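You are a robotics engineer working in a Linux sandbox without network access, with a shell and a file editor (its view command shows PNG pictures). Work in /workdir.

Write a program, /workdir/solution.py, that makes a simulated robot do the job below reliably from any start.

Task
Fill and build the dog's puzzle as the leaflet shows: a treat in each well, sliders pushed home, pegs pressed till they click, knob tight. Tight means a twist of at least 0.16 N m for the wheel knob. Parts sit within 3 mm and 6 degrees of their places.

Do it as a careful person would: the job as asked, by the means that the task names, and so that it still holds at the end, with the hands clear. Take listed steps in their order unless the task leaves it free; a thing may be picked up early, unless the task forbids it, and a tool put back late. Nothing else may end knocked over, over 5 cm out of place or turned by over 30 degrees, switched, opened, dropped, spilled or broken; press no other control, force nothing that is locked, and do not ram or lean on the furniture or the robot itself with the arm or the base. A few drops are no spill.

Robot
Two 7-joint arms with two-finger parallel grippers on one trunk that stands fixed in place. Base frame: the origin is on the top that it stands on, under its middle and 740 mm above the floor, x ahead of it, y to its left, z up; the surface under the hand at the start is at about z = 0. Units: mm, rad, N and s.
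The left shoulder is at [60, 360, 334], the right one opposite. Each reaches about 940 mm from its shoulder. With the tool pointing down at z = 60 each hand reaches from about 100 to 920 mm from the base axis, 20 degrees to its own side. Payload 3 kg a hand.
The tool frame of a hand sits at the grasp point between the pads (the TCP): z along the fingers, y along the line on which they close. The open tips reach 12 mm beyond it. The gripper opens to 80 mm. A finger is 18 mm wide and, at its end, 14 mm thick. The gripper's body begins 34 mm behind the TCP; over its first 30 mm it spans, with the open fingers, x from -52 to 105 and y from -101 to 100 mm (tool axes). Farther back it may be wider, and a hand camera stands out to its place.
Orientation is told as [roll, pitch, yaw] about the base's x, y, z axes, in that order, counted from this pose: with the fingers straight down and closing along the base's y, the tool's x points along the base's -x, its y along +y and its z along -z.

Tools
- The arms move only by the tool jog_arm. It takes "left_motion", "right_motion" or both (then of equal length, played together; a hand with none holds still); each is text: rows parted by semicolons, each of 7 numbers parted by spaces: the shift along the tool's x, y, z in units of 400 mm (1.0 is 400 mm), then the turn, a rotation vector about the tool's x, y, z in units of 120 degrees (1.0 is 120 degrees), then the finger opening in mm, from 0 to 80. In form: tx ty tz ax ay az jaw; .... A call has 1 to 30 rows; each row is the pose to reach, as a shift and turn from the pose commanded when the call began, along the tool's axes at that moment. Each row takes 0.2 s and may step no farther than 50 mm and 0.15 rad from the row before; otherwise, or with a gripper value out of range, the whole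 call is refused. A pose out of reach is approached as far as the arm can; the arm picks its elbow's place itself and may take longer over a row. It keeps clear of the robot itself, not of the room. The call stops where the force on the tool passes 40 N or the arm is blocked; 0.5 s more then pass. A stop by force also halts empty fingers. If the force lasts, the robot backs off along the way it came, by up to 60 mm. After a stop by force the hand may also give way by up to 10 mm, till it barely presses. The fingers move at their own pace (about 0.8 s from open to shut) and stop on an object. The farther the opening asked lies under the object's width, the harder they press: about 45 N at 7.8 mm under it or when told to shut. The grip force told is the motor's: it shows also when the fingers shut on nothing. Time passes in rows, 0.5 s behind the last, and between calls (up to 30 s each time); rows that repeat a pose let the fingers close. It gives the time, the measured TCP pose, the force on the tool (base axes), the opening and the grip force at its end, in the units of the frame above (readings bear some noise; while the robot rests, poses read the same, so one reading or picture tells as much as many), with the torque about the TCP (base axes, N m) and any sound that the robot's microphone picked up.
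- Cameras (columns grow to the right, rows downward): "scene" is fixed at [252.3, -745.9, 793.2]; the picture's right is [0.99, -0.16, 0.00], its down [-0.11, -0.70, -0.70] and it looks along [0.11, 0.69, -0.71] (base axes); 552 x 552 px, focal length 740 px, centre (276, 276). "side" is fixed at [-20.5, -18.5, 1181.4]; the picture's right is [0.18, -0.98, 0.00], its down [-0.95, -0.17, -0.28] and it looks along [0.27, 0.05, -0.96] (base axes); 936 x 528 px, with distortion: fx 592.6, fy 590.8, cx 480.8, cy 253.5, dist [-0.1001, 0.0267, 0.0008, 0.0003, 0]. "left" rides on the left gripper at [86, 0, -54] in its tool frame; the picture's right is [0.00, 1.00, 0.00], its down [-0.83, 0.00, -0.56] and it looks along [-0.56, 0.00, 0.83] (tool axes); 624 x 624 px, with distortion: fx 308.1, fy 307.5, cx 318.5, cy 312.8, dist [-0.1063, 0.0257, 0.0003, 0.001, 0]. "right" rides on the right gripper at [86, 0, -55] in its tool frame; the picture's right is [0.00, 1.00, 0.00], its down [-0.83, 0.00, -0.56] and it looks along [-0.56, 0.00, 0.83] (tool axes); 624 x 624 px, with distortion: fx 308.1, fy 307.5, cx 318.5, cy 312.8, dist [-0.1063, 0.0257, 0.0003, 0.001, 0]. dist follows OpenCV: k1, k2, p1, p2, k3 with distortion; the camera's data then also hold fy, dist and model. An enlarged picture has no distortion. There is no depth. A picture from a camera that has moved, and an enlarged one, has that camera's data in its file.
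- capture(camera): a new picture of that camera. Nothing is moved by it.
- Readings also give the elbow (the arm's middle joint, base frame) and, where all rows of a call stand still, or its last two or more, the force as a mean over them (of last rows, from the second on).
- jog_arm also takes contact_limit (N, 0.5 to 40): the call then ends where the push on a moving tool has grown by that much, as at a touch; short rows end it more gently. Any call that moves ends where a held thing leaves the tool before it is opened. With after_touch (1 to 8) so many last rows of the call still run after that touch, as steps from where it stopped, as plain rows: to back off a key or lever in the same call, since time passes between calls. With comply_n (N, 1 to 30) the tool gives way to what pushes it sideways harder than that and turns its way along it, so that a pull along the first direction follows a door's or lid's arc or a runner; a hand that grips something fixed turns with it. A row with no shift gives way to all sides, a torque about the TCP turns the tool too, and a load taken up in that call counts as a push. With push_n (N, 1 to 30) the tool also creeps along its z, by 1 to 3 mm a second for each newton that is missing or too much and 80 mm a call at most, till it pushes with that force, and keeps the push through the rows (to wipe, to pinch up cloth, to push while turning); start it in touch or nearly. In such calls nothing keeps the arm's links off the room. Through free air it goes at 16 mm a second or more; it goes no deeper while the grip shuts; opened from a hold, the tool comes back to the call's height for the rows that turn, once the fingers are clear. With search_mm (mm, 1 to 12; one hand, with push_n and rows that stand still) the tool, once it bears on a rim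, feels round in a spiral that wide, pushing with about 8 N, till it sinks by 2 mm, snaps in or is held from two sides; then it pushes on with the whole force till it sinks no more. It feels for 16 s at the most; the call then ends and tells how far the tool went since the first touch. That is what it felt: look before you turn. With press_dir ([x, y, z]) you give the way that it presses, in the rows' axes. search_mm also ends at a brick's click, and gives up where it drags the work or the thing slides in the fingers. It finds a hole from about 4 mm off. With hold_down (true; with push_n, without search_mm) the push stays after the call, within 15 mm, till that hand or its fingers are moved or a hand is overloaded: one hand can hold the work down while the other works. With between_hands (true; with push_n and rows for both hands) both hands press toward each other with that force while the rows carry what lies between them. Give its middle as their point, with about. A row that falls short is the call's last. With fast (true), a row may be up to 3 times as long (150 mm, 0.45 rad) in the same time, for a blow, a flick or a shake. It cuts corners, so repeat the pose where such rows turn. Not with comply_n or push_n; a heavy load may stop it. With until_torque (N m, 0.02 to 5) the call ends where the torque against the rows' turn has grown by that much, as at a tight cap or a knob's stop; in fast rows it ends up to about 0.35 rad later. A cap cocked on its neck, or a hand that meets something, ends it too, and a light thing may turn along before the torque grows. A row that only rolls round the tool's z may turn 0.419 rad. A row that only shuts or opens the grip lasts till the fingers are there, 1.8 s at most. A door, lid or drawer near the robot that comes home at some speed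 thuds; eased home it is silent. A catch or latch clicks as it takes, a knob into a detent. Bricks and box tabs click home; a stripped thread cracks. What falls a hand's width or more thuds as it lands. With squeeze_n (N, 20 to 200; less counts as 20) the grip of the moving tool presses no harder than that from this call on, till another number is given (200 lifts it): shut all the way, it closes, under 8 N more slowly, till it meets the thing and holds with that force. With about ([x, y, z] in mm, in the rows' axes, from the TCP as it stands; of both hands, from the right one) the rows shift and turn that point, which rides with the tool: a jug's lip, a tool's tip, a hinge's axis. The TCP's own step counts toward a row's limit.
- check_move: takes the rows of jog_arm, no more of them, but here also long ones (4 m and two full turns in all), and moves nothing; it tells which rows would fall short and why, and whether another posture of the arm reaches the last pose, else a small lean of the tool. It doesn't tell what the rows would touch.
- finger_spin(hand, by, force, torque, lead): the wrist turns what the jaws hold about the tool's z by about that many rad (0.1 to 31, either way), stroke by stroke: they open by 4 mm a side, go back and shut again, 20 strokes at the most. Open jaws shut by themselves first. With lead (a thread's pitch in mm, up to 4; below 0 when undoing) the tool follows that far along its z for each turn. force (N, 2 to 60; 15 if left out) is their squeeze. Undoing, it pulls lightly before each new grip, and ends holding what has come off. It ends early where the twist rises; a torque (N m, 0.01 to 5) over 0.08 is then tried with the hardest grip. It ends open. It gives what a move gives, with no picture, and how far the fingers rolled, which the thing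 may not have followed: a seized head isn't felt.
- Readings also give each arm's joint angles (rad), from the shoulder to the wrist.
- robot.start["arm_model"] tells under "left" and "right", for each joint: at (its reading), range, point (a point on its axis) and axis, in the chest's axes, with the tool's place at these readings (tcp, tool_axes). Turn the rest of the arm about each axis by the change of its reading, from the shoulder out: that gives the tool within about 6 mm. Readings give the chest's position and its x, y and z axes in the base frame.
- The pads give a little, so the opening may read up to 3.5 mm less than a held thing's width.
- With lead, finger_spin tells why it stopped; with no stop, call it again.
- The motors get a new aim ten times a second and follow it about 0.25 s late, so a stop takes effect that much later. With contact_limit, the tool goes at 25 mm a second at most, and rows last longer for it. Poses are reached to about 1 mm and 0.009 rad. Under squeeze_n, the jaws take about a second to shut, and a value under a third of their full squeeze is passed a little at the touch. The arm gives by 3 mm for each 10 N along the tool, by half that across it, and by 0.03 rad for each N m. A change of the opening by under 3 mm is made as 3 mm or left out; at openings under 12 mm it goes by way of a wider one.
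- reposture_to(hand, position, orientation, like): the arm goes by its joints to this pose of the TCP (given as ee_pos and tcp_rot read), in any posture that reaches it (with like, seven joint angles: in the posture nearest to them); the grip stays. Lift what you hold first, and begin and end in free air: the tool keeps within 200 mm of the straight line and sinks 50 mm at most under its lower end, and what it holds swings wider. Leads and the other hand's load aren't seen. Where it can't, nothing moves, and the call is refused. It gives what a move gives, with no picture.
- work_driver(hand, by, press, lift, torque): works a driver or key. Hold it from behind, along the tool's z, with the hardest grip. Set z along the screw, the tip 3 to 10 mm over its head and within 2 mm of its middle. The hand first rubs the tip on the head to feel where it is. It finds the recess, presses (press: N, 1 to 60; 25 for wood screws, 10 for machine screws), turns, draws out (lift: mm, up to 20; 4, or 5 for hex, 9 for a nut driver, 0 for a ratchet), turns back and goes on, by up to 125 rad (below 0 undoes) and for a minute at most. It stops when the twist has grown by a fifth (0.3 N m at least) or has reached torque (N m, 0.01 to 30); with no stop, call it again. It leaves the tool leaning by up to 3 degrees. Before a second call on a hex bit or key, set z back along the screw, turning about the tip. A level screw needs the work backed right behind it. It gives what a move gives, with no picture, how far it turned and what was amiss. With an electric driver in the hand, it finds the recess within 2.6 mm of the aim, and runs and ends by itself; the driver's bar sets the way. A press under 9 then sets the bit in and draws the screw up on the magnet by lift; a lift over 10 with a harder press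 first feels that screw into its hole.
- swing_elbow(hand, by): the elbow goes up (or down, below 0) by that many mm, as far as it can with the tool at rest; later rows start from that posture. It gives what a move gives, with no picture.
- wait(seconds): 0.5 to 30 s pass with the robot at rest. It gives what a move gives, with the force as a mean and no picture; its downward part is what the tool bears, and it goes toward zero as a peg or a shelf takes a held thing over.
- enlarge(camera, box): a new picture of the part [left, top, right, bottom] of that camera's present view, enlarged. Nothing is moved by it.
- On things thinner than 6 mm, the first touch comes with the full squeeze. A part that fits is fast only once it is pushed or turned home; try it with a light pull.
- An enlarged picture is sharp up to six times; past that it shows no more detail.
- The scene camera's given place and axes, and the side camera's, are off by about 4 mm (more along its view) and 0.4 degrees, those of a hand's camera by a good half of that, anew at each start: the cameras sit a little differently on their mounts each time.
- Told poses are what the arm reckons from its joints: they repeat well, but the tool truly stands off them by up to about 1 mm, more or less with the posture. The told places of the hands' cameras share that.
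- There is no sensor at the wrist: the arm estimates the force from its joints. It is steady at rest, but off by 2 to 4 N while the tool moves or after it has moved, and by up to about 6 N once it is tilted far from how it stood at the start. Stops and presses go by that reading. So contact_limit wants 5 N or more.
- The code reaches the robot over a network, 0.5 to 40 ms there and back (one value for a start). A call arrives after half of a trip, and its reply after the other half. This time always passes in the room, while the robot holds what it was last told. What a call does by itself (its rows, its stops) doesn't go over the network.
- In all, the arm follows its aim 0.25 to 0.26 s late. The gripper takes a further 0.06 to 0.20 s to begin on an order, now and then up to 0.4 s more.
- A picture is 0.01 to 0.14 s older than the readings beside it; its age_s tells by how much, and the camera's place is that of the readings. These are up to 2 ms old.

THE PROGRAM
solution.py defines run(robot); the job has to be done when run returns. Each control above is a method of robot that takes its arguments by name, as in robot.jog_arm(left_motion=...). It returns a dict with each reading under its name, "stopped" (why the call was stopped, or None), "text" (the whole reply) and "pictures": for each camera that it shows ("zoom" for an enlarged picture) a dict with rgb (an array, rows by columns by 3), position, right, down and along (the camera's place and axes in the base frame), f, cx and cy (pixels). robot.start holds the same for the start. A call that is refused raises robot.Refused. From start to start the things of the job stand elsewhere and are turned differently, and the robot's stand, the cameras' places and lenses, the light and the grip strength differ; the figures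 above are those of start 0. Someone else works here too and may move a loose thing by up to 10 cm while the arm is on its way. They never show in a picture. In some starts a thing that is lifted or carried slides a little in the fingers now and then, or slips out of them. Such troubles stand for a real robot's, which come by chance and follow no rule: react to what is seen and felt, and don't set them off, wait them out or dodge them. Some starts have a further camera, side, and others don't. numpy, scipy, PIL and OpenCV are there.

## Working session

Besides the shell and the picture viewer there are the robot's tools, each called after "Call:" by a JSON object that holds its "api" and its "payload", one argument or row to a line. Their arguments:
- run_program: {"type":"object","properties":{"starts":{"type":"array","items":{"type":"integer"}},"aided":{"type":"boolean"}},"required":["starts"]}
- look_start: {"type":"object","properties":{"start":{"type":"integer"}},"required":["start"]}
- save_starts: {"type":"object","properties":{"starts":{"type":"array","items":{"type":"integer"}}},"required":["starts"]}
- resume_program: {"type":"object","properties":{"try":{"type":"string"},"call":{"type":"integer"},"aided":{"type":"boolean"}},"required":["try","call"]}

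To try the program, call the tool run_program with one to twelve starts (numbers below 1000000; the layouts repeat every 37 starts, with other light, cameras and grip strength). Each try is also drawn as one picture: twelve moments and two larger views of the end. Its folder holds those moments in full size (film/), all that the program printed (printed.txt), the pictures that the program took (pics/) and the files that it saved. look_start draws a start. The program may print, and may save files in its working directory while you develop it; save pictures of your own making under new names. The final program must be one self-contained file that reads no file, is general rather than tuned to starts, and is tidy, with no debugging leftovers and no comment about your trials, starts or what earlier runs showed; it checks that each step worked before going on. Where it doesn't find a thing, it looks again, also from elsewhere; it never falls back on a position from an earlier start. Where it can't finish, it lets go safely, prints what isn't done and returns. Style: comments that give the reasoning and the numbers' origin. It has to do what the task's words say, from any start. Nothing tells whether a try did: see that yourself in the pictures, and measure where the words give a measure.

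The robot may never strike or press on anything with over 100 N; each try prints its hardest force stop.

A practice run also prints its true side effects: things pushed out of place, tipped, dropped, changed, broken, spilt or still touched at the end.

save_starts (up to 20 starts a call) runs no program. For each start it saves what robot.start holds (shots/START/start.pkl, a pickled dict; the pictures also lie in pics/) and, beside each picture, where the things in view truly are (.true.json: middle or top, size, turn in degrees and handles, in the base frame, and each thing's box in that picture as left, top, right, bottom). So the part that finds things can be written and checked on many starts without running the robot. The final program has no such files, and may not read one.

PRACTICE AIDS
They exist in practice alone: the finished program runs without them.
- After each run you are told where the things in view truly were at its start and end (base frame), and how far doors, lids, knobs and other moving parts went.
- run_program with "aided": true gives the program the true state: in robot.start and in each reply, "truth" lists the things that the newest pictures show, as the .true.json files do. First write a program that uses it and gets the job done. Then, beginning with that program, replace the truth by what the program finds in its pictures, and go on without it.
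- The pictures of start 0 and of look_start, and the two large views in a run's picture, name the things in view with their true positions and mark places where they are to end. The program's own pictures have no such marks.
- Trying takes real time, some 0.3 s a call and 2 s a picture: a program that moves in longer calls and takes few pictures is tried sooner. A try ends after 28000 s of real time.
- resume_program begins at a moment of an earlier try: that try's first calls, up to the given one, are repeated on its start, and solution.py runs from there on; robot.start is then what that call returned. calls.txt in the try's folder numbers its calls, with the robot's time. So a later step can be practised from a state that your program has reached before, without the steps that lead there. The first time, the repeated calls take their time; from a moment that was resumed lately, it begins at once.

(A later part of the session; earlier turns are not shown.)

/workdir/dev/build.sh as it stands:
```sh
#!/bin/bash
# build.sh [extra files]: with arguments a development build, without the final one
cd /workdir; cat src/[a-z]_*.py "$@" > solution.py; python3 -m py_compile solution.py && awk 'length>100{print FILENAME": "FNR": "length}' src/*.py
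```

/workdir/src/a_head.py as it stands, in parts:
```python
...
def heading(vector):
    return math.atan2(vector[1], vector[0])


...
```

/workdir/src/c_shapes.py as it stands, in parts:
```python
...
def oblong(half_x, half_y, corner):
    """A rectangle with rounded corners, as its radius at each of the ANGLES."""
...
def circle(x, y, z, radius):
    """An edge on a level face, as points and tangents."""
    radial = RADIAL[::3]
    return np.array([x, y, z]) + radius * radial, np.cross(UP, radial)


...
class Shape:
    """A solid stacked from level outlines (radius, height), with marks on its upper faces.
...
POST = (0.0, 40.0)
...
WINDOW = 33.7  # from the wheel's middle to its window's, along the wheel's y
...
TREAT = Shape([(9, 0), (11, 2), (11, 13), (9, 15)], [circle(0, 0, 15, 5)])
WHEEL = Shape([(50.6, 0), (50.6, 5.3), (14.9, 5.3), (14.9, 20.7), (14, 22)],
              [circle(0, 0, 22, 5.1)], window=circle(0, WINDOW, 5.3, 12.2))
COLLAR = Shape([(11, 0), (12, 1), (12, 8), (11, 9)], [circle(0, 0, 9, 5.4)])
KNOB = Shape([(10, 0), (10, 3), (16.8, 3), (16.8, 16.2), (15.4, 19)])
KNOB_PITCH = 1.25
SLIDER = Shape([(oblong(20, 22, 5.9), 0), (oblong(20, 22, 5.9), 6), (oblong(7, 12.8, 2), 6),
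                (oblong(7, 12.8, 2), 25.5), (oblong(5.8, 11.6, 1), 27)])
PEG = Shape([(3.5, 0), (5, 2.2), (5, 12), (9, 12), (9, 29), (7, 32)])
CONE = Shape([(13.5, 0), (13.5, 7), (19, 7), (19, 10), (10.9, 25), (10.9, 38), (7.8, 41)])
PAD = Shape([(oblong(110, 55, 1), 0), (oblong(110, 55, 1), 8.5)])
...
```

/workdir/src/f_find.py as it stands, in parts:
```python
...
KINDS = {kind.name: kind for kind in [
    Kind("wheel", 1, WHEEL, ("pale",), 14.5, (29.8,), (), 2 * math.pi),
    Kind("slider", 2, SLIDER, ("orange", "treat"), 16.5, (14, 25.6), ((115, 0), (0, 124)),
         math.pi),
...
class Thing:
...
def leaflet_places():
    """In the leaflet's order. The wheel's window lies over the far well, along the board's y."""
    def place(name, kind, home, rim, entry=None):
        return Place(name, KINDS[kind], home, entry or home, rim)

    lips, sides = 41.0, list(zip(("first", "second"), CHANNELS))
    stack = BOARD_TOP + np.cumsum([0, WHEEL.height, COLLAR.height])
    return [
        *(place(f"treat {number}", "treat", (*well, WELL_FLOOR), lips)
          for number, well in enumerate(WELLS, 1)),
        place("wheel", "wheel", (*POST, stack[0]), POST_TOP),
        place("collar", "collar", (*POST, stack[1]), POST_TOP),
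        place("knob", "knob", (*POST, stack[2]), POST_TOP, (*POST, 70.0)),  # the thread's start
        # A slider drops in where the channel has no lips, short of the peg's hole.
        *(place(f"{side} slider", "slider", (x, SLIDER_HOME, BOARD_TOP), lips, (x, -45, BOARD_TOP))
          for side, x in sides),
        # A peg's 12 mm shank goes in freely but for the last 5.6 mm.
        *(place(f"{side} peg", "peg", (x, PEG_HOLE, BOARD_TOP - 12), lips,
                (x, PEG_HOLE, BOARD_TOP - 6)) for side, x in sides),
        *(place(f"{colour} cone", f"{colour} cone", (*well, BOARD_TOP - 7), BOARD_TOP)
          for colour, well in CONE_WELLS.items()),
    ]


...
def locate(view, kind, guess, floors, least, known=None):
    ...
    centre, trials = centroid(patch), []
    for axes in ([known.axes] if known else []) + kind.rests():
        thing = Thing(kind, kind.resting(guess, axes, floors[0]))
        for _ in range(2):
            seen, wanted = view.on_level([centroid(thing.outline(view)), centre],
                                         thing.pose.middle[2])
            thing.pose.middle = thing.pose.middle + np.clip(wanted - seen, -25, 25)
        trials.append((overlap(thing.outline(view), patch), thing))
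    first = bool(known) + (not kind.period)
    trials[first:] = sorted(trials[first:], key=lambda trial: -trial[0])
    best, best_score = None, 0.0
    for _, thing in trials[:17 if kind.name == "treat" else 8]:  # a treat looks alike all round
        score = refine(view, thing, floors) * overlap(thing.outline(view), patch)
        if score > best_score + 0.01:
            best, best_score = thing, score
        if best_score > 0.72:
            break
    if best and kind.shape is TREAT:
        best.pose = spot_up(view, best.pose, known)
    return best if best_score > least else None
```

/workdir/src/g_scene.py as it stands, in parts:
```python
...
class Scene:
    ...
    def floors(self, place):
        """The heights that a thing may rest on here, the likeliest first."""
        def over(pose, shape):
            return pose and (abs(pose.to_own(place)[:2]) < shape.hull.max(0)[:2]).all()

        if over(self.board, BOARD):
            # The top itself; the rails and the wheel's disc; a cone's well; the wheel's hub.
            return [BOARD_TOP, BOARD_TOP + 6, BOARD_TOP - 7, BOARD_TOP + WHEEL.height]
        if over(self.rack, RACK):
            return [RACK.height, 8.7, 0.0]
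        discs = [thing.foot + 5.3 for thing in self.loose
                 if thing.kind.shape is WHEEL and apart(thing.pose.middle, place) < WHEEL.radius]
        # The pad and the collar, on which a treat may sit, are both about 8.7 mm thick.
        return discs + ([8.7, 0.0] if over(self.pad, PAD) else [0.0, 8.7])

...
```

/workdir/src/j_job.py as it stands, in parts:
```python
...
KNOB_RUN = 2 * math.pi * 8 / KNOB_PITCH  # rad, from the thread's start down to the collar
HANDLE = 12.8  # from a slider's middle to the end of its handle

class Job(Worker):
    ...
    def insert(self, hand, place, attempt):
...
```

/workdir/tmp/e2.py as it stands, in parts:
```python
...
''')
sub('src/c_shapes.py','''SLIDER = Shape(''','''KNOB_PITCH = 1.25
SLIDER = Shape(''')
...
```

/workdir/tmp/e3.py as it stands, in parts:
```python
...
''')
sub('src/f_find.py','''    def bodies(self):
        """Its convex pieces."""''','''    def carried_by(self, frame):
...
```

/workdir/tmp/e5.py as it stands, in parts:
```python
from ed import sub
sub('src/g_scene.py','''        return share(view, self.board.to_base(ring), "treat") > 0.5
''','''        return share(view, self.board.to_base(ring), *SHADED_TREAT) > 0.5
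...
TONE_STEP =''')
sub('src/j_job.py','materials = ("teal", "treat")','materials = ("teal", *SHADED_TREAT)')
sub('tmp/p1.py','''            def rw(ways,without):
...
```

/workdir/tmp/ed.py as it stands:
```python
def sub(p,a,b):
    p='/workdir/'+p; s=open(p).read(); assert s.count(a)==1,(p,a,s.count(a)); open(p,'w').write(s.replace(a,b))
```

```bash
cd /workdir/tmp; python - <<'E'
from ed import sub
sub('src/c_shapes.py','''WHEEL = Shape([(50.6, 0), (50.6, 5.3), (14.9, 5.3), (14.9, 20.7), (14, 22)],
              [circle(0, 0, 22, 5.1)], window=circle(0, WINDOW, 5.3, 12.2))''','''WHEEL = Shape([(51, 0), (51, 5.4), (15, 5.4), (15, 20.7), (14, 21.9)],
              [circle(0, 0, 21.9, 5.2)], window=circle(0, WINDOW, 5.4, 12.2))''')
sub('src/c_shapes.py','KNOB = Shape([(10, 0), (10, 3), (16.8, 3), (16.8, 16.2), (15.4, 19)])','KNOB = Shape([(10, 0), (10, 2.4), (16.8, 2.4), (16.8, 15.8), (15.3, 18)])')
sub('src/c_shapes.py','''SLIDER = Shape([(oblong(20, 22, 5.9), 0), (oblong(20, 22, 5.9), 6), (oblong(7, 12.8, 2), 6),
                (oblong(7, 12.8, 2), 25.5), (oblong(5.8, 11.6, 1), 27)])''','''SLIDER = Shape([(oblong(20, 22, 6.2), 0), (oblong(20, 22, 6.2), 5.4), (oblong(6, 13, 2), 5.4),
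                (oblong(6, 13, 2), 24), (oblong(4.8, 11.8, 1), 26.5)])''')
sub('src/c_shapes.py','(19, 7), (19, 10), (10.9, 25), (10.9, 38), (7.8, 41)','(19, 7), (19, 10.6), (10.9, 25), (10.9, 38), (8, 41)')
sub('src/f_find.py','14.5, (29.8,)','14.5, (30,)')
sub('src/f_find.py','16.5, (14, 25.6)','16.5, (12, 26)')
sub('src/j_job.py','HANDLE = 12.8 ','HANDLE = 13.0 ')
sub('src/f_find.py','(*POST, 70.0)','(*POST, 70.5)')
sub('src/g_scene.py','thing.foot + 5.3','thing.foot + 5.4')
sub('src/f_find.py','''    first = bool(known) + (not kind.period)
    trials[first:] = sorted(trials[first:], key=lambda trial: -trial[0])
    best, best_score = None, 0.0
    for _, thing in trials[:17 if kind.name == "treat" else 8]:  # a treat looks alike all round
''','''    first = bool(known) + (not kind.period)
    trials[first:] = sorted(trials[first:], key=lambda trial: -trial[0])
    trials = trials[:17 if kind.name == "treat" else 8]  # a treat looks alike all round
    if known:  # unshifted, too, since a sheen on the wood can lead the patch astray
        trials.insert(1, (0, Thing(kind, replace(known))))
    best, best_score = None, 0.0
    for _, thing in trials:
''')
E
python - <<'E'
import sys; sys.path.insert(0,'/workdir/tmp')
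from vz import *
# resting angles of fallen slider / cone from the hull
from scipy.spatial import ConvexHull
for nm,S in (('slider',SLIDER),('cone',CONE)):
    H=ConvexHull(S.hull); import collections
    c=collections.Counter()
    for eq,s in zip(H.equations,H.simplices):
        a=np.linalg.norm(np.cross(S.hull[s[1]]-S.hull[s[0]],S.hull[s[2]]-S.hull[s[0]]))/2
        c[(round(math.degrees(math.acos(np.clip(-eq[2],-1,1)))),round(math.degrees(heading(eq)))%180 if nm=='slider' else 0)]+=a
    print(nm,[(k,round(v)) for k,v in c.most_common(6)])
E
cd ..; grep -v '^\[' runs/023_start32/log.txt; tmp/lg.sh 023_start32 '==== first slider attempt 0' '==== yellow cone attempt 0' 200 | grep -v 'lower\|plan ' | head -70
```

```text
slider [((0, 0), 1725), ((126, 0), 1304), ((116, 90), 744), ((90, 0), 331), ((90, 90), 274), ((180, 0), 225)]
cone [((106, 0), 2683), ((52, 0), 909), ((0, 0), 572), ((90, 0), 430), ((134, 0), 248), ((180, 0), 201)]
red cone: the red cone slipped out of the fingers
The puzzle is filled and built.
[416.3] ==== first slider attempt 0 call 234
[418.9] approach left [492.9,-173.3,24.4] yaw -123 lean 15 hover 84.42 cost 0.41 ok q [0.5,0.9,0.5,1.5,-0.8,1.1,-0.8]
[418.9] locate v92 slider [493.7,-172,13.5] -> [494.3,-171.6,13.5] yaw 57.6 tilt 0 dir 0 0.7 0.97 [([494,-172,14],-123,0)] 0.5s
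[424.6] grip slider gap 25.2 load [-1.1,-0,11.2] 
[427] approach left [125.5,-30.8,55.6] yaw -6 lean 15 hover 115.59 cost 0.64 ok q [0.5,0.1,0.8,2.7,0.4,0.5,0.9]
[427] board [93] [245.7,2.9] -5.77 score 0.83 moved [0,0.5] [([245,3,37],-6,0)]
[427] load v94 [-3.6,-0.3,13.5] change [-2.5,-0.3,2.3] [-0,3.6,0] score [0.67,0.7,0.75] base [124.7,-31.6,101] yaw 174.4 tilt 4 dir -6 [([123,-31,104],-6,0)]
[429.8] call jog_arm left {'contact_limit': 8} stopped in row 3 (left hand): the force on the tool changed by as much as was asked; the commanded pose now lies on the row's line,as far along as the to
[437.5] call jog_arm left {'push_n': 8,'search_mm': 3.5,'press_dir': [-0.19,-0.00,0.98]} the left tool went since the first touch: [0.5,1.6,-6.9] | stopped in row 2 (left hand): it sank and bears agai
[439.8] board [95] [245.7,3] -5.8 score 0.85 moved [0.1,0.2] [([245,3,37],-6,0)]
[439.8] inspect v95 first slider -> [-118.9,-43.6,44.5] yaw -0.1 tilt 0 dir 0 0.75 [-118.9,-43.6,44.5] yaw -0.1 tilt 0 dir 0 [([-118.8,-44.3,45],-0.2,0)]
[441.1] approach left [120.7,-60.1,60.4] yaw -6 lean 30 hover 120.39 cost 0.73 ok q [0.4,0.2,0.8,2.5,0.5,0.8,0.8]
[441.1] board [97] [245.7,2.6] -5.97 score 0.86 moved [-0,-0.5] [([245,3,37],-6,0)]
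[452.2] board [98] [245.8,2.9] -5.81 score 0.88 moved [0.1,0.4] [([245,3,37],-6,0)]
[452.2] inspect v98 first slider -> [-116.8,61.8,44.5] 0.62 [-116.8,61.8,44.5] yaw 0 tilt 0 dir 0 [([-118.7,62.4,45],-0.2,0)]
[452.2] ==== second slider attempt 0 call 261
[454.6] approach left [305.6,-210.9,22.5] yaw -53 lean -0 hover 82.5 cost 0.17 ok q [0.6,0.7,0.6,1.9,-0.5,0.7,0.6]
[454.6] locate v101 slider [305.6,-210.9,13.5] -> [305.9,-210.8,13.5] yaw 126.6 tilt 0 dir 0 0.73 0.97 [([305,-211,14],-54,0)] 0.3s
[459.7] grip slider gap 25.2 load [0.4,0,8.9] 
[461.4] approach left [359,-53.8,53.4] yaw -6 lean -0 hover 113.4 cost 0 ok q [0.4,0.3,0.5,2.4,-0.3,0.5,1]
[461.4] board [102] [245.5,2.6] -5.71 score 0.79 moved [-0.2,-0.3] [([245,3,37],-6,0)]
[461.4] load v103 [1.1,-0.5,13.3] change [0.7,-0.5,4.4] [0,0,-0] score [0.61,0.7,0.69] base [358.4,-55.2,99.5] yaw 174 tilt 0 dir 39 [([358,-54,99],-6,0)]
[464.1] call jog_arm left {'contact_limit': 8} stopped in row 3 (left hand): the force on the tool changed by as much as was asked; the commanded pose now lies on the row's line,as far along as the to
[468.7] call jog_arm left {'push_n': 8,'search_mm': 3.5,'press_dir': [-0.00,0.00,0.99]} the left tool went since the first touch: [-1.4,-0.4,-6.9] | stopped in row 2 (left hand): it sank and bears aga
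[470.6] board [104] [245.6,2.6] -5.73 score 0.83 moved [0,0] [([245,3,37],-6,0)]
[470.6] inspect v104 second slider -> [117.7,-45.5,44.5] yaw -0.3 tilt 0 dir 0 0.77 [117.7,-45.5,44.5] yaw -0.3 tilt 0 dir 0 [([117.6,-46.1,45],-0.3,0)]
[471.7] approach left [355.3,-86,57.5] yaw -6 lean -0 hover 117.5 cost 0 ok q [0.5,0.4,0.5,2.3,-0.3,0.6,1.1]
[471.7] board [106] [245.6,3] -5.75 score 0.86 moved [0,0.4] [([245,3,37],-6,0)]
[482.7] board [107] [245.6,3] -5.8 score 0.86 moved [0,-0.1] [([245,3,37],-6,0)]
[482.7] inspect v107 second slider -> [117.7,62.3,44.5] yaw 0.1 tilt 0 dir 0 0.73 [117.7,62.3,44.5] yaw 0.1 tilt 0 dir 0 [([117.7,62.2,45],-0.2,0)]
[482.7] ==== first peg attempt 0 call 288
[487.2] approach left [539.9,-86.5,16] yaw -149 lean 50 hover 76.01 cost 1.69 ok q [0.6,0.8,0.4,1.7,-1.4,1.2,-0.8]
[487.2] locate v110 peg [553.5,-78.2,9] -> [553.4,-78,9] yaw -58.6 tilt 90 dir -149 0.94 0.99 [] 0.1s
[494.4] grip peg gap 16.2 load [4.7,0,16.2] 
[496.9] approach left [133.3,3.5,57.4] yaw 150 lean -40 hover 117.38 cost 2.89 ok q [-0.2,0.9,1.3,2.5,-0.4,1.1,-2.1]
[496.9] board [111] [245.2,3.1] -6.02 score 0.93 moved [-0.5,0.2] [([245,3,37],-6,0)]
[496.9] load v112 [5.2,0.4,16.7] change [0.5,0.4,0.5] [0,-0,0] score [0.93,0.93,0.93] base [128,6.1,100.5] yaw -119.7 tilt 0 dir -30 []
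[503.6] call swing_elbow left {'by': 104.60} at [132.6,4.4,118.9] F [1.2,1,0.8] q3 0.81
[505.2] untwist left [0.3,-0,0.9,2.5,0.4,1.3,-2.7]
[506.6] call reposture_to left {'position': [181.12,-112.50,336.97],'orientation': [0.17,-0.32,2.51]} at [181.4,-112.7,337.3] F [0.5,-0.6,-0.2] q3 0.84
[507.9] call reposture_to left {'position': [179.85,-182.33,517.23],'orientation': [0.28,0.05,2.45]} at [180.1,-182.7,517.9] F [1.1,-1.1,0.4] q3 0.86
[509.3] call reposture_to left {'position': [119.76,-194.29,708.48],'orientation': [0.37,0.44,2.40]} at [119.8,-194.8,708.9] F [0.9,-2.3,1.3] q3 0.86
[510.7] call reposture_to left {'position': [323.87,-96.03,751.76],'orientation': [0.47,0.46,2.82]} at [324.3,-95.4,751.2] F [1.3,-2.1,1.7] q3 0.56
[511.9] call reposture_to left {'position': [472.60,74.59,781.78],'orientation': [0.58,0.45,-3.03]} at [473.3,74.9,782.4] F [-0.3,-1.8,0.8] q3 0.28
[513.8] call reposture_to left {'position': [543.08,289.84,796.57],'orientation': [0.68,0.42,-2.61]} at [542.3,288.5,796.7] F [0.3,-1.7,-0.2] q3 0
[515.8] call reposture_to left {'position': [532.81,293.96,774.68],'orientation': [0.65,0.14,-2.33]} at [532.9,294,774.3] F [1.3,-1.7,-0.2] q3 0.04
[517.1] call reposture_to left {'position': [521.03,301.49,754.58],'orientation': [0.55,-0.07,-2.02]} at [521.1,301.1,754.6] F [0.6,-0.3,-0.6] q3 -0
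[518.3] call reposture_to left {'position': [507.56,310.82,736.05],'orientation': [0.38,-0.21,-1.65]} at [507.6,310.6,736.3] F [-0.2,0,0.4] q3 -0.01
[519.6] call reposture_to left {'position': [492.45,321.62,719.39],'orientation': [0.20,-0.25,-1.24]} at [491.7,321.5,719.9] F [1,-0.8,0.7] q3 -0.01
[520.9] call reposture_to left {'position': [475.81,333.56,704.87],'orientation': [0.05,-0.20,-0.82]} at [475.8,333.7,704.8] F [1.7,-0.6,-0.1] q3 0
[522.1] call reposture_to left {'position': [457.76,346.25,692.71],'orientation': [-0.01,-0.10,-0.41]} at [457.9,346.2,692.9] F [1,-0.2,-0.3] q3 0.01
[523.4] call reposture_to left {'position': [438.44,359.31,683.04],'orientation': [0.00,0.00,-0.00]} at [438.7,359.6,682.9] F [1.2,1.1,-0.1] q3 0.01
[523.4] untwisted [-0,-0.3,0,1.5,0,2,-0]
[525.6] approach left [127,7.5,78] yaw -30 lean 17 hover 138 cost 0.36 ok q [0.5,-0.1,0.9,2.7,0.4,0.8,0.5]
[525.6] board [113] [245.3,2.4] -5.75 score 0.88 moved [0.1,-0.7] [([245,3,37],-6,0)]
[525.6] inspect v113 first peg -> [-117.8,-7.4,41] yaw -0 tilt 0 dir 0 0.67 [-117.8,-7.4,41] yaw -0 tilt 0 dir 0 []
[527.4] approach left [122.2,9,72.9] yaw -30 lean 15 hover 132.92 cost 0.62 ok q [0.5,-0.1,0.9,2.7,0.4,0.7,0.5]
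[527.4] board [115] [245.5,3] -5.77 score 0.88 moved [0.2,0.6] [([245,3,37],-6,0)]
[531.8] call jog_arm left {} heard: snap at [123.5,8.5,66.2] F [1.4,-0.5,12.2] q3 0.76
[533] board [116] [245.4,3.1] -5.78 score 0.88 moved [-0.1,0.1] [([245,3,37],-6,0)]
[533] inspect v116 first peg -> [-117.5,-7.9,35] yaw -0 tilt 0 dir 0 0.78 [-117.5,-7.9,35] yaw -0 tilt 0 dir 0 []
[533] ==== second peg attempt 0 call 328
[538.6] approach right [541.4,-354.9,16.2] yaw 43 lean -28 hover 76.22 cost 1.91 ok q [0.3,0.3,-0.3,2.4,1.6,0.4,-2.2]
[538.6] locate v119 peg [552,-344.9,9] -> [551.8,-344.7,9] yaw -46.9 tilt 90 dir -137 0.85 0.98 [] 0.2s
[544] grip peg gap 16.4 load [-8.9,0,13.9] 
[547] approach right [370.1,-16.8,56] yaw -0 lean 62 hover 115.98 cost 1.14 ok q [0.9,0.7,-0.3,1.8,0.7,1.7,0.2]
[547] board [120] [245,2.7] -6.02 score 0.85 moved [-0.4,-0.4] [([245,3,37],-6,0)]
[547] load v121 [-9,-0.4,13.7] change [-0.1,-0.4,-0.1] [-0,-0,0] score [0.92,0.92,0.92] base [362.9,-17.8,101.1] yaw -90.1 tilt 0 dir 115 []
[551.6] board [122] [244.8,2.6] -6.01 score 0.85 moved [-0.3,-0.1] [([245,3,37],-6,0)]
[551.6] inspect v122 second peg -> [118.1,-7.6,41] yaw -0 tilt 0 dir 0 0.8 [118.1,-7.6,41] yaw -0 tilt 0 dir 0 []
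```

```bash
cd /workdir/tmp; python - <<'E'
from ed import sub
sub('src/f_find.py','((115, 0), (0, 124))','((116, 0), (0, 126))')
E
cd ..; dev/build.sh dev/wrap.py; python -c "import solution"; cd tmp; python p1.py v 023_start0 2>&1 | tail -32 | cut -c1-170
```

```text
== 023_start0 146s 32 stops
treat 1 [215. 103.   8.] t0 PULL w22 [0.5 r z15 y30 l-0 c0.4 > z16 y165 l-0 c0.1 STOP [216. -12.]] PULL w22 [0.2 l z15 y-105 l-0 c0.2 > z16 y-0 l-0 c0.0 STOP [216. -12.]]
treat 2 [236.  55.   8.] t0 PULL w22 [0.3 r z16 y-0 l-0 c0.3 > z16 y45 l-0 c0.0 STOP [180.  21.]] PULL w22 [0.2 r z15 y45 l-0 c0.2 > z16 y45 l-0 c0.0 STOP [180.  21.]] PU
treat 3 [566. 261.   8.] t0 [5.0 l z20 y-15 l50 c1.0 > z53 y-90 l50 c4.0] 1.5s
treat 4 [140. 262.   8.] t0 NOPLAN 3.8s
treat 5 [571.  73.   8.] t0 [3.3 r z17 y45 l-0 c0.4 > z54 y45 l-0 c2.9] 0.8s
treat 6 [185. 344.   8.] t0 NOPLAN 0.4s
treat 7 [479. 376.   8.] t0 NOPLAN 4.6s
treat 8 MISSING 0.0s
wheel [480. 260.  11.] t0 NOPLAN 6.1s
collar [575. 530.   4.] t0 PULL w24 [0.2 l z15 y15 l-0 c0.2 > z16 y30 l-0 c0.0 STOP [588. 159.]] PULL w24 [0.2 l z15 y-30 l-0 c0.2 > z16 y30 l-0 c0.0 STOP [588. 159.]] PU
knob [597. 397.  10.] t0 PULL w34 [0.2 l z16 y-0 l-0 c0.2 > z16 y-0 l-0 c0.0 STOP [594. 153.]] PULL w34 [0.2 r z15 y15 l-0 c0.2 > z16 y-0 l-0 c0.0 STOP [594. 153.]] PULL 
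first slider [538. -67.  13.] t0 PULL w54 [0.7 l z15 y-30 l-0 c0.7 > z16 y-0 l-0 c0.0 STOP [603. -66.]] PULL w54 [0.2 r z15 y-0 l-0 c0.2 > z16 y-0 l-0 c0.0 STOP [603. -66
second slider [ 381. -192.   13.] t0 [0.4 l z23 y-12 l-0 c0.2 > z53 y0 l-0 c0.2] then l z59 y-90 l15 c0.3 0.2s
first peg [203. -83.   9.] t90 PULL w32 [1.2 l z15 y-47 l-0 c0.2 > z16 y30 l-0 c1.0 STOP [195. -36.]] PULL w32 [2.1 l z15 y30 l-0 c0.3 > z16 y30 l-0 c1.7 STOP [195. -36.]
second peg [ 352. -257.    9.] t90 [2.5 l z17 y-47 l-28 c1.3 > z56 y-105 l62 c1.1] then l z71 y-45 l-0 c0.0 0.2s
red cone [ 556. -330.   20.] t0 PULL w38 [0.2 r z15 y-30 l-0 c0.2 > z16 y-0 l-0 c0.0 STOP [ 624. -117.]] PULL w38 [0.2 l z15 y-45 l-0 c0.2 > z16 y-0 l-0 c0.0 STOP [ 624. 
yellow cone [ 540. -204.   20.] t0 PULL w38 [0.2 r z15 y-15 l-0 c0.2 > z16 y-0 l-0 c0.0 STOP [ 591. -153.]] PULL w38 [0.2 l z15 y-45 l-0 c0.2 > z16 y-0 l-0 c0.0 STOP [ 59
blue cone [ 299. -317.   20.] t0 [0.9 l z38 y-60 l15 c0.4 > z62 y-90 l15 c0.5] 0.4s
```

```bash
cd /workdir/tmp; cat p1.py | head -40; python p1.py s 023_start0 2>&1 | tail -22 | cut -c1-170
```

```text
from vz import *
class Rob:
    class Refused(Exception): pass
    def __init__(s,n): s.start=pickle.load(open(f'/workdir/shots/{n%37}/start.pkl','rb'))
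def tl(p):
    y,l=yaw_and_lean(p.axes); return f"z{p.middle[2]:.0f} y{math.degrees(y):.0f} l{math.degrees(l):.0f}"
def dry(f,n,verbose=True):
    job=Job(Rob(n)); S=job.scene=load_scene(f); out=[]; T=0
    for place in PLACES:
        t0=time.process_time(); goal=job.goal(place); things=[t for t in S.loose if t.kind is place.kind]; line=''
        if not things: out.append((place.name,'MISSING',0)); S.placed[place.name]=place.thing(place.home); continue
        plans=[job.planner(t).plan(t,goal,True) for t in things]
        thing=things[np.argmin([p.cost if p else math.inf for p in plans])]
        line=f"{thing.pose.middle.round()} t{math.degrees(thing.pose.tilt):.0f}"
        for _ in range(4):
            pl=job.planner(thing).plan(thing,goal) or job.planner(thing).rescue(thing)
            if not pl: line+=' NOPLAN'; break
            if not pl.square: line+=f" PULL w{pl.grip.width:.0f}"
            c,g,stop=pl.cost,pl.grip,pl.stop; P=job.planner(thing); load=Thing(thing.kind,thing.pose.seen_from(g.tool))
            put=min(P.puts(g.hand,load,g.width,stop or goal),key=lambda s:s.cost)
            line+=f" [{c:.1f} {g.hand.name[0]} {tl(g.tool)} c{g.cost:.1f} > {tl(put.tool)} c{put.cost:.1f}{' STOP '+str(stop.foot[:2].round())+(' lying' if stop.tilt else '') if stop else ''}]"
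            if not stop: break
            ax=put.tool.axes@load.pose.axes; S.loose.remove(thing)
            thing=Thing(thing.kind,thing.kind.resting(stop.foot,ax if stop.tilt or not pl.square else turn_z(heading(ax[:,0]) if thing.kind.period else 0),0)); S.loose.append(thing)
        S.loose.remove(thing); S.placed[place.name]=place.thing(place.entry)
        if place.kind.name in('slider','peg'):
            class Stop(Exception): pass
            def rw(choose,look,jaw):
                w=choose(); raise Stop(w and f"{w.hand.name[0]} {tl(w.tool)} c{w.cost:.1f}" or 'NOWAY')
            job.home_in=rw
            try: job.push_home(place,place.thing(place.entry).pose) if place.kind.name=='slider' else job.press_home(place)
            except Stop as e: line+=' then '+str(e)
        S.placed[place.name]=place.thing(place.home); dt=time.process_time()-t0; T+=dt
        out.append((place.name,line,dt))
    return out,T
if __name__=='__main__':
    for run in sys.argv[2:]:
        out,T=dry(f'/workdir/runs/{run}/scene.pkl',int(run.split('start')[1]))
        print('==',run,f'{T:.0f}s',sum(l.count('STOP') for _,l,_ in out),'stops')
        for n,l,dt in out:
== 023_start0 151s 32 stops
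treat 1 [215. 103.   8.] t0 PULL w22 [0.5 r z15 y30 l-0 c0.4 > z16 y165 l-0 c0.1 STOP [216. -12.]] PULL w22 [0.2 l z15 y-105 l-0 c0.2 > z16 y-0 l-0 c0.0 STOP [216. -12.]]
treat 2 [236.  55.   8.] t0 PULL w22 [0.3 r z16 y-0 l-0 c0.3 > z16 y45 l-0 c0.0 STOP [180.  21.]] PULL w22 [0.2 r z15 y45 l-0 c0.2 > z16 y45 l-0 c0.0 STOP [180.  21.]] PU
treat 4 [140. 262.   8.] t0 NOPLAN 3.8s
treat 6 [185. 344.   8.] t0 NOPLAN 0.4s
treat 7 [479. 376.   8.] t0 NOPLAN 3.4s
treat 8 MISSING 0.0s
wheel [480. 260.  11.] t0 NOPLAN 4.4s
collar [575. 530.   4.] t0 PULL w24 [0.2 l z15 y15 l-0 c0.2 > z16 y30 l-0 c0.0 STOP [588. 159.]] PULL w24 [0.2 l z15 y-30 l-0 c0.2 > z16 y30 l-0 c0.0 STOP [588. 159.]] PU
knob [597. 397.  10.] t0 PULL w34 [0.2 l z16 y-0 l-0 c0.2 > z16 y-0 l-0 c0.0 STOP [594. 153.]] PULL w34 [0.2 r z15 y15 l-0 c0.2 > z16 y-0 l-0 c0.0 STOP [594. 153.]] PULL 
first slider [538. -67.  13.] t0 PULL w54 [0.7 l z15 y-30 l-0 c0.7 > z16 y-0 l-0 c0.0 STOP [603. -66.]] PULL w54 [0.2 r z15 y-0 l-0 c0.2 > z16 y-0 l-0 c0.0 STOP [603. -66
first peg [203. -83.   9.] t90 PULL w32 [1.2 l z15 y-47 l-0 c0.2 > z16 y30 l-0 c1.0 STOP [195. -36.]] PULL w32 [2.1 l z15 y30 l-0 c0.3 > z16 y30 l-0 c1.7 STOP [195. -36.]
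red cone [ 556. -330.   20.] t0 PULL w38 [0.2 r z15 y-30 l-0 c0.2 > z16 y-0 l-0 c0.0 STOP [ 624. -117.]] PULL w38 [0.2 l z15 y-45 l-0 c0.2 > z16 y-0 l-0 c0.0 STOP [ 624. 
yellow cone [ 540. -204.   20.] t0 PULL w38 [0.2 r z15 y-15 l-0 c0.2 > z16 y-0 l-0 c0.0 STOP [ 591. -153.]] PULL w38 [0.2 l z15 y-45 l-0 c0.2 > z16 y-0 l-0 c0.0 STOP [ 59
```

```bash
cd /workdir/tmp; sed -i "s|S=job.scene=load_scene(f); out=\[\]; T=0|S=job.scene=load_scene(f); out=[]; T=0; run=f.split('/')[-2]; S.find_fixtures([vn(run,k) for k in (1,2,3)]); print(S.pad and S.pad.middle.round(),S.rack and S.rack.middle.round())|" p1.py; export OMP_NUM_THREADS=1; python p1.py v 023_start0 023_start24 2>&1 | cut -c1-170 > a.txt & python p1.py v 023_start17 023_start32 2>&1 | cut -c1-170 > b.txt; wait; cat a.txt b.txt | grep -v 'cone\|knob\|collar'
```

```text
[323. 330.   4.] [ 479. -228.   10.]
== 023_start0 12s 0 stops
treat 1 [571.  73.   8.] t0 [2.3 r z17 y-0 l-0 c0.2 > z47 y-0 l-0 c2.1] 2.1s
treat 2 [479. 376.   8.] t0 [2.3 l z17 y-0 l-0 c0.2 > z47 y-75 l-0 c2.1] 1.9s
treat 3 [215. 103.   8.] t0 [2.3 r z17 y75 l-0 c0.2 > z47 y45 l-0 c2.1] 1.6s
treat 4 [236.  55.   8.] t0 [3.0 r z17 y30 l-0 c0.2 > z54 y-0 l-0 c2.9] 1.6s
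treat 5 [566. 261.   8.] t0 [3.3 l z17 y-0 l-0 c0.4 > z54 y-0 l-0 c2.9] 0.8s
treat 6 [140. 262.   8.] t0 [4.7 l z20 y-45 l50 c1.9 > z47 y-120 l50 c2.8] 0.6s
treat 7 [185. 344.   8.] t0 [4.9 l z22 y-0 l50 c2.4 > z47 y-90 l50 c2.5] 0.4s
treat 8 MISSING 0.0s
wheel [480. 260.  11.] t0 [0.4 r z21 y30 l-0 c0.2 > z51 y25 l-0 c0.2] 0.4s
first slider [538. -67.  13.] t0 [0.2 r z23 y11 l-0 c0.2 > z53 y90 l-0 c0.0] then r z57 y0 l-0 c0.0 0.2s
second slider [ 381. -192.   13.] t0 [0.2 l z23 y-102 l-0 c0.2 > z53 y-90 l-0 c0.0] then l z57 y-90 l-0 c0.0 0.1s
first peg [ 352. -257.    9.] t90 [3.1 l z17 y-47 l-28 c1.3 > z56 y75 l62 c1.7] then r z71 y30 l-0 c0.0 0.2s
second peg [203. -83.   9.] t90 [4.8 l z16 y-137 l42 c2.2 > z57 y105 l-48 c2.4] then l z71 y-60 l-0 c0.0 1.4s
[282. 318.   4.] [ 478. -280.   10.]
== 023_start24 15s 1 stops
treat 1 [568. 113.   7.] t0 [2.3 r z17 y30 l-0 c0.2 > z47 y75 l-0 c2.1] 2.8s
treat 2 [438. -52.   8.] t0 [2.3 r z17 y15 l-0 c0.2 > z47 y15 l-0 c2.1] 1.5s
treat 3 [540. 255.   8.] t0 [2.3 l z17 y-0 l-0 c0.2 > z47 y-45 l-0 c2.1] 1.4s
treat 4 [231. 148.   8.] t0 [3.4 r z17 y60 l-0 c0.2 > z54 y-15 l-0 c3.2] 1.2s
treat 5 [580. 244.   8.] t0 [3.0 l z17 y-0 l-0 c0.2 > z54 y-0 l-0 c2.9] 1.0s
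treat 6 [367. 385.  12.] t37 [2.8 l z22 y-13 l30 c0.9 > z45 y-0 l-7 c1.9] 0.4s
treat 7 [310. 440.  11.] t28 [3.1 l z21 y73 l42 c1.0 > z46 y30 l14 c2.1] 0.3s
treat 8 [236. 282.  16.] t0 [3.2 r z29 y-15 l30 c0.7 > z47 y-0 l30 c2.4] 0.4s
wheel [441. 255.  11.] t0 [0.4 r z21 y45 l-0 c0.2 > z51 y140 l-0 c0.2] 0.5s
first slider [ 282. -319.   14.] t0 [1.0 l z25 y43 l15 c0.6 > z55 y-3 l15 c0.4] then l z60 y-3 l30 c0.5 0.3s
second slider [ 435. -443.   14.] t0 [0.4 r z23 y-2 l-0 c0.3 > z53 y-3 l-0 c0.0] then l z57 y-3 l-0 c0.0 0.1s
first peg [ 537. -128.    9.] t90 [5.2 l z16 y159 l50 c2.5 > z58 y105 l-40 c2.5] then l z73 y-45 l15 c0.3 1.8s
second peg [488. -34.   9.] t90 [4.5 r z15 y-4 l-0 c0.2 > z16 y135 l-0 c0.0 STOP [ 489. -108.] lying] [2.7 r z16 y135 l-28 c1.4 > z56 y-0 l62 c1.1] then r z71 y30 l-0 c0.
[215. 225.   4.] [ 476. -329.   10.]
== 023_start17 25s 2 stops
treat 1 [537. 336.   8.] t0 [2.3 l z17 y-0 l-0 c0.2 > z47 y-90 l-0 c2.1] 2.2s
treat 2 [350.  50.   8.] t0 [2.4 l z17 y-45 l-0 c0.2 > z47 y30 l-0 c2.1] 1.8s
treat 3 [354. 433.   8.] t0 [3.3 l z19 y15 l15 c0.9 > z46 y150 l15 c2.4] 1.4s
treat 4 [314. 366.   8.] t0 [3.7 r z17 y75 l-0 c0.4 > z54 y30 l-0 c3.3] 2.2s
treat 5 [394. 165.  12.] t39 [4.9 l z24 y-67 l-0 c0.4 > z57 y30 l39 c4.5] 1.6s
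treat 6 [177. 301.  16.] t0 [4.9 l z28 y-30 l50 c1.9 > z47 y-150 l50 c3.0] 1.6s
treat 7 [200. 370.   8.] t0 [5.0 l z20 y30 l50 c2.1 > z47 y-0 l50 c2.9] 1.7s
treat 8 [219.  95.  11.] t91 [7.3 l z16 y91 l-28 c2.7 > z46 y75 l63 c4.5] 1.6s
wheel [465.  57.  11.] t0 [0.4 l z21 y-30 l-0 c0.2 > z52 y-111 l-0 c0.2] 0.7s
first slider [ 511. -156.   13.] t0 [0.2 l z23 y-24 l-0 c0.2 > z54 y4 l-0 c0.0] then l z58 y-86 l-0 c0.0 0.3s
second slider [ 283. -343.   14.] t0 [1.1 l z24 y-104 l-0 c1.0 > z54 y4 l-0 c0.0] then l z60 y4 l42 c1.4 0.2s
first peg [ 361. -344.    9.] t90 [4.1 r z20 y-19 l42 c3.0 > z57 y150 l-48 c0.9] then l z71 y-45 l-0 c0.0 1.5s
second peg [ 446. -366.    9.] t90 PULL w33 [6.8 r z15 y12 l-0 c2.1 > z16 y-0 l-0 c4.7 STOP [ 516. -186.]] [5.8 l z15 y-60 l-0 c0.4 > z16 y-60 l-0 c0.0 STOP [330.  33.] l
[319. 266.   4.] [ 477. -281.   10.]
== 023_start32 14s 0 stops
treat 1 [481.   8.   8.] t0 [2.3 r z17 y15 l-0 c0.2 > z47 y75 l-0 c2.1] 2.7s
treat 2 [302. 219.  16.] t0 [2.3 r z26 y30 l-0 c0.2 > z47 y15 l-0 c2.1] 1.6s
treat 3 [504. 455.   8.] t0 [2.3 l z17 y30 l-0 c0.2 > z47 y-45 l-0 c2.1] 1.2s
treat 4 [483. 111.   8.] t0 [3.3 r z17 y-30 l-0 c0.2 > z54 y-0 l-0 c3.1] 1.1s
treat 5 [390. 433.   8.] t0 [3.6 l z19 y15 l15 c0.4 > z56 y-0 l15 c3.2] 1.8s
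treat 6 [651. 284.   8.] t0 [2.9 l z19 y75 l15 c0.7 > z46 y-0 l15 c2.2] 0.5s
treat 7 [305. 455.   8.] t0 [3.3 l z20 y15 l30 c0.9 > z47 y-150 l30 c2.4] 0.5s
treat 8 [239. 455.   8.] t0 [3.8 l z20 y45 l50 c1.0 > z47 y-150 l50 c2.8] 1.1s
wheel [465. 206.  11.] t0 [0.4 r z21 y30 l-0 c0.2 > z51 y118 l-0 c0.2] 0.4s
first slider [ 306. -211.   14.] t0 [1.1 l z25 y-53 l15 c0.4 > z55 y-6 l15 c0.7] then l z60 y-6 l30 c0.7 0.3s
second slider [ 494. -172.   13.] t0 [0.2 l z23 y-33 l-0 c0.2 > z53 y-96 l-0 c0.0] then r z57 y-6 l-0 c0.0 0.1s
first peg [554. -78.   9.] t90 [4.2 l z16 y-149 l50 c1.6 > z58 y150 l-40 c2.5] then r z74 y15 l30 c0.6 1.4s
second peg [ 552. -345.    9.] t90 [3.1 r z16 y43 l-28 c1.9 > z56 y-0 l62 c1.1] then l z71 y-45 l-0 c0.0 0.2s
```

Call:
{"api": "run_program", "payload": {
  "starts": [0,9,20,5],
  "aided": true
}}

```text
start 0: the program ran to its end; ended at 763 s after 670 calls; force stops 0; side effects: none; picture: runs/024_start0/film.png
truly, at the start (base frame, mm): puzzle board middle [388.0, 20.0, 37.0], turned -90.0 degrees; round dog treat middle [565.0, 263.0, 8.0], turned 44.0 degrees; round dog treat middle [369.0, 200.0, 11.0], turned -3.0 degrees; round dog treat middle [570.0, 72.0, 8.0], turned 163.0 degrees; round dog treat middle [138.0, 262.0, 8.0], turned -97.0 degrees; round dog treat middle [184.0, 343.0, 8.0], turned -36.0 degrees; round dog treat middle [479.0, 378.0, 8.0], turned -174.0 degrees; round dog treat middle [214.0, 102.0, 8.0], turned 12.0 degrees; round dog treat middle [234.0, 54.0, 8.0], turned 79.0 degrees; window wheel middle [479.0, 261.0, 11.0], turned -86.0 degrees; wheel collar middle [575.0, 531.0, 5.0], turned -65.0 degrees; puzzle slider middle [537.0, -69.0, 14.0], turned -169.0 degrees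; puzzle slider middle [378.0, -194.0, 14.0], turned 78.0 degrees; red cone middle [555.0, -332.0, 21.0], turned 95.0 degrees; yellow cone middle [538.0, -207.0, 21.0], turned 9.0 degrees; blue cone middle [296.0, -319.0, 21.0], turned 71.0 degrees
truly, at the end (base frame, mm): puzzle board middle [387.0, 21.0, 37.0], turned -90.0 degrees; round dog treat middle [411.0, -6.0, 16.0], turned -46.0 degrees; round dog treat middle [323.0, -33.0, 16.0], turned -125.0 degrees; round dog treat middle [411.0, 47.0, 16.0], turned 135.0 degrees; round dog treat middle [322.0, 21.0, 16.0], turned -144.0 degrees; round dog treat middle [321.0, 75.0, 16.0], turned -80.0 degrees; round dog treat middle [460.0, 19.0, 16.0], turned 171.0 degrees; round dog treat middle [447.0, 139.0, 16.0], turned -18.0 degrees; round dog treat middle [450.0, -97.0, 16.0], turned 37.0 degrees; window wheel middle [427.0, 22.0, 42.0], turned -89.0 degrees; wheel collar middle [426.0, 21.0, 58.0], turned -110.0 degrees; puzzle slider middle [449.0, 140.0, 45.0], turned -90.0 degrees; puzzle slider middle [450.0, -97.0, 45.0], turned 91.0 degrees; red cone middle [323.0, 75.0, 45.0], turned 150.0 degrees; yellow cone middle [323.0, 20.0, 45.0], turned 71.0 degrees; blue cone middle [323.0, -33.0, 45.0], turned 83.0 degrees
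treat 4: the treat is no longer where it was seen
wheel: the wheel stays 42.4 mm above its seat
second peg: the peg can't be turned the right way
The puzzle is filled and built.
 t 763.2

start 9: the program ran to its end; ended at 697 s after 574 calls; force stops 0; side effects: none; picture: runs/024_start9/film.png
truly, at the start (base frame, mm): puzzle board middle [326.0, 163.0, 37.0], turned 179.0 degrees; round dog treat middle [281.0, 431.0, 16.0], turned -79.0 degrees; round dog treat middle [405.0, 619.0, 8.0], turned 10.0 degrees; round dog treat middle [393.0, 501.0, 8.0], turned -24.0 degrees; round dog treat middle [425.0, 705.0, 8.0], turned 89.0 degrees; round dog treat middle [561.0, 399.0, 8.0], turned 117.0 degrees; round dog treat middle [546.0, 286.0, 8.0], turned -52.0 degrees; round dog treat middle [595.0, 140.0, 8.0], turned 172.0 degrees; round dog treat middle [362.0, 387.0, 11.0], turned 176.0 degrees; window wheel middle [463.0, 415.0, 11.0], turned -93.0 degrees; wheel collar middle [555.0, 636.0, 5.0], turned 129.0 degrees; puzzle slider middle [382.0, -109.0, 14.0], turned 164.0 degrees; puzzle slider middle [172.0, -220.0, 14.0], turned 122.0 degrees; red cone middle [272.0, -136.0, 21.0], turned -176.0 degrees; yellow cone middle [232.0, -52.0, 21.0], turned -51.0 degrees; blue cone middle [320.0, -230.0, 21.0], turned 39.0 degrees
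truly, at the end (base frame, mm): puzzle board middle [324.0, 162.0, 37.0], turned 179.0 degrees; round dog treat middle [272.0, 228.0, 16.0], turned -65.0 degrees; round dog treat middle [323.0, 91.0, 16.0], turned -80.0 degrees; round dog treat middle [380.0, 226.0, 16.0], turned -71.0 degrees; round dog treat middle [351.0, 136.0, 16.0], turned 104.0 degrees; round dog treat middle [324.0, 226.0, 16.0], turned 73.0 degrees; round dog treat middle [442.0, 97.0, 16.0], turned -65.0 degrees; round dog treat middle [297.0, 138.0, 16.0], turned 169.0 degrees; round dog treat middle [205.0, 103.0, 16.0], turned -164.0 degrees; window wheel middle [324.0, 122.0, 42.0], turned -180.0 degrees; wheel collar middle [323.0, 122.0, 58.0], turned 54.0 degrees; puzzle slider middle [440.0, 97.0, 45.0], turned 179.0 degrees; puzzle slider middle [205.0, 102.0, 45.0], turned -1.0 degrees; red cone middle [380.0, 224.0, 45.0], turned -116.0 degrees; yellow cone middle [326.0, 226.0, 45.0], turned -36.0 degrees; blue cone middle [272.0, 227.0, 45.0], turned 69.0 degrees
The puzzle is filled and built.
 t 697.3

start 20: the program ran to its end; ended at 766 s after 717 calls; force stops 0; side effects: none; picture: runs/024_start20/film.png
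truly, at the start (base frame, mm): puzzle board middle [315.0, -210.0, 37.0], turned -85.0 degrees; round dog treat middle [390.0, 290.0, 8.0], turned -88.0 degrees; round dog treat middle [176.0, 113.0, 8.0], turned -12.0 degrees; round dog treat middle [287.0, 51.0, 16.0], turned -46.0 degrees; round dog treat middle [272.0, 252.0, 11.0], turned -59.0 degrees; round dog treat middle [382.0, 42.0, 8.0], turned 82.0 degrees; round dog treat middle [344.0, 49.0, 11.0], turned -88.0 degrees; round dog treat middle [87.0, 215.0, 8.0], turned -90.0 degrees; round dog treat middle [332.0, 311.0, 8.0], turned -48.0 degrees; window wheel middle [566.0, 122.0, 11.0], turned 105.0 degrees; wheel collar middle [490.0, -84.0, 5.0], turned 170.0 degrees; puzzle slider middle [464.0, -517.0, 14.0], turned -167.0 degrees; puzzle slider middle [190.0, -582.0, 14.0], turned 76.0 degrees; red cone middle [334.0, -452.0, 21.0], turned -19.0 degrees; yellow cone middle [262.0, -461.0, 21.0], turned 28.0 degrees; blue cone middle [286.0, -577.0, 21.0], turned 110.0 degrees
truly, at the end (base frame, mm): puzzle board middle [314.0, -208.0, 37.0], turned -84.0 degrees; round dog treat middle [342.0, -232.0, 16.0], turned -180.0 degrees; round dog treat middle [337.0, -178.0, 16.0], turned -63.0 degrees; round dog treat middle [250.0, -215.0, 16.0], turned 178.0 degrees; round dog treat middle [385.0, -201.0, 16.0], turned 82.0 degrees; round dog treat middle [256.0, -267.0, 16.0], turned -85.0 degrees; round dog treat middle [245.0, -161.0, 16.0], turned -91.0 degrees; round dog treat middle [365.0, -85.0, 16.0], turned -92.0 degrees; window wheel middle [354.0, -203.0, 42.0], turned -84.0 degrees; wheel collar middle [354.0, -204.0, 58.0], turned 156.0 degrees; puzzle slider middle [463.0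, -517.0, 14.0], turned -163.0 degrees; puzzle slider middle [365.0, -85.0, 45.0], turned 96.0 degrees; red cone middle [334.0, -452.0, 21.0], turned -19.0 degrees; yellow cone middle [262.0, -461.0, 21.0], turned 28.0 degrees; blue cone middle [286.0, -577.0, 21.0], turned 110.0 degrees; wheel knob middle [354.0, -204.0, 72.0], turned 4.0 degrees
wheel: the wheel can't be put there as it is held
wheel: the wheel can't be put there as it is held
wheel: the wheel can't be put there as it is held
knob: the controller broke the call off; the robot may have moved
second slider: the fingers stopped at 14 mm, not on the slider
second slider: the fingers stopped at 14 mm, not on the slider
second slider: the fingers stopped at 14 mm, not on the slider
second slider: the fingers stopped at 14 mm, not on the slider
second slider: the fingers stopped at 14 mm, not on the slider
second slider: the fingers stopped at 14 mm, not on the slider
second slider: the fingers stopped at 14 mm, not on the slider
second slider: the fingers stopped at 14 mm, not on the slider
second slider: the fingers stopped at 14 mm, not on the slider
second slider: the fingers stopped at 14 mm, not on the slider
second slider: the fingers stopped at 14 mm, not on the slider
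second slider: the fingers stopped at 14 mm, not on the slider
Not done: second slider, first peg, second peg, red cone, yellow cone, blue cone
 t 765.8

start 5: the program ran to its end; ended at 768 s after 681 calls; force stops 0; side effects: none; picture: runs/024_start5/film.png
truly, at the start (base frame, mm): puzzle board middle [334.0, -189.0, 37.0], turned -2.0 degrees; round dog treat middle [330.0, 188.0, 16.0], turned 17.0 degrees; round dog treat middle [311.0, 45.0, 8.0], turned 105.0 degrees; round dog treat middle [560.0, -49.0, 8.0], turned 176.0 degrees; round dog treat middle [229.0, 222.0, 8.0], turned -152.0 degrees; round dog treat middle [253.0, -8.0, 8.0], turned 0.0 degrees; round dog treat middle [403.0, -31.0, 8.0], turned 144.0 degrees; round dog treat middle [574.0, 112.0, 8.0], turned 75.0 degrees; round dog treat middle [121.0, 127.0, 8.0], turned -88.0 degrees; window wheel middle [463.0, 59.0, 11.0], turned -97.0 degrees; wheel collar middle [510.0, -50.0, 5.0], turned -90.0 degrees; puzzle slider middle [391.0, -478.0, 14.0], turned 77.0 degrees; puzzle slider middle [570.0, -316.0, 14.0], turned -163.0 degrees; red cone middle [174.0, -509.0, 21.0], turned 103.0 degrees; yellow cone middle [442.0, -540.0, 21.0], turned 101.0 degrees; blue cone middle [277.0, -381.0, 21.0], turned -39.0 degrees
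truly, at the end (base frame, mm): puzzle board middle [333.0, -187.0, 37.0], turned -2.0 degrees; round dog treat middle [276.0, -249.0, 16.0], turned -93.0 degrees; round dog treat middle [335.0, -116.0, 16.0], turned 90.0 degrees; round dog treat middle [217.0, -122.0, 16.0], turned 147.0 degrees; round dog treat middle [385.0, -253.0, 16.0], turned -123.0 degrees; round dog treat middle [452.0, -129.0, 16.0], turned 15.0 degrees; round dog treat middle [360.0, -164.0, 16.0], turned 176.0 degrees; round dog treat middle [306.0, -162.0, 16.0], turned 2.0 degrees; round dog treat middle [330.0, -252.0, 16.0], turned -43.0 degrees; window wheel middle [335.0, -147.0, 42.0], turned -2.0 degrees; wheel collar middle [335.0, -147.0, 58.0], turned -106.0 degrees; puzzle slider middle [217.0, -121.0, 45.0], turned -2.0 degrees; puzzle slider middle [453.0, -129.0, 45.0], turned 179.0 degrees; red cone middle [277.0, -250.0, 45.0], turned 117.0 degrees; yellow cone middle [331.0, -251.0, 45.0], turned 146.0 degrees; blue cone middle [385.0, -253.0, 45.0], turned 6.0 degrees
treat 6: the treat is no longer where it was seen
first peg: the peg can't be put there as it is held
first peg: the peg can't be turned the right way
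first peg: the first peg is not home yet
The puzzle is filled and built.
 t 768.1
```

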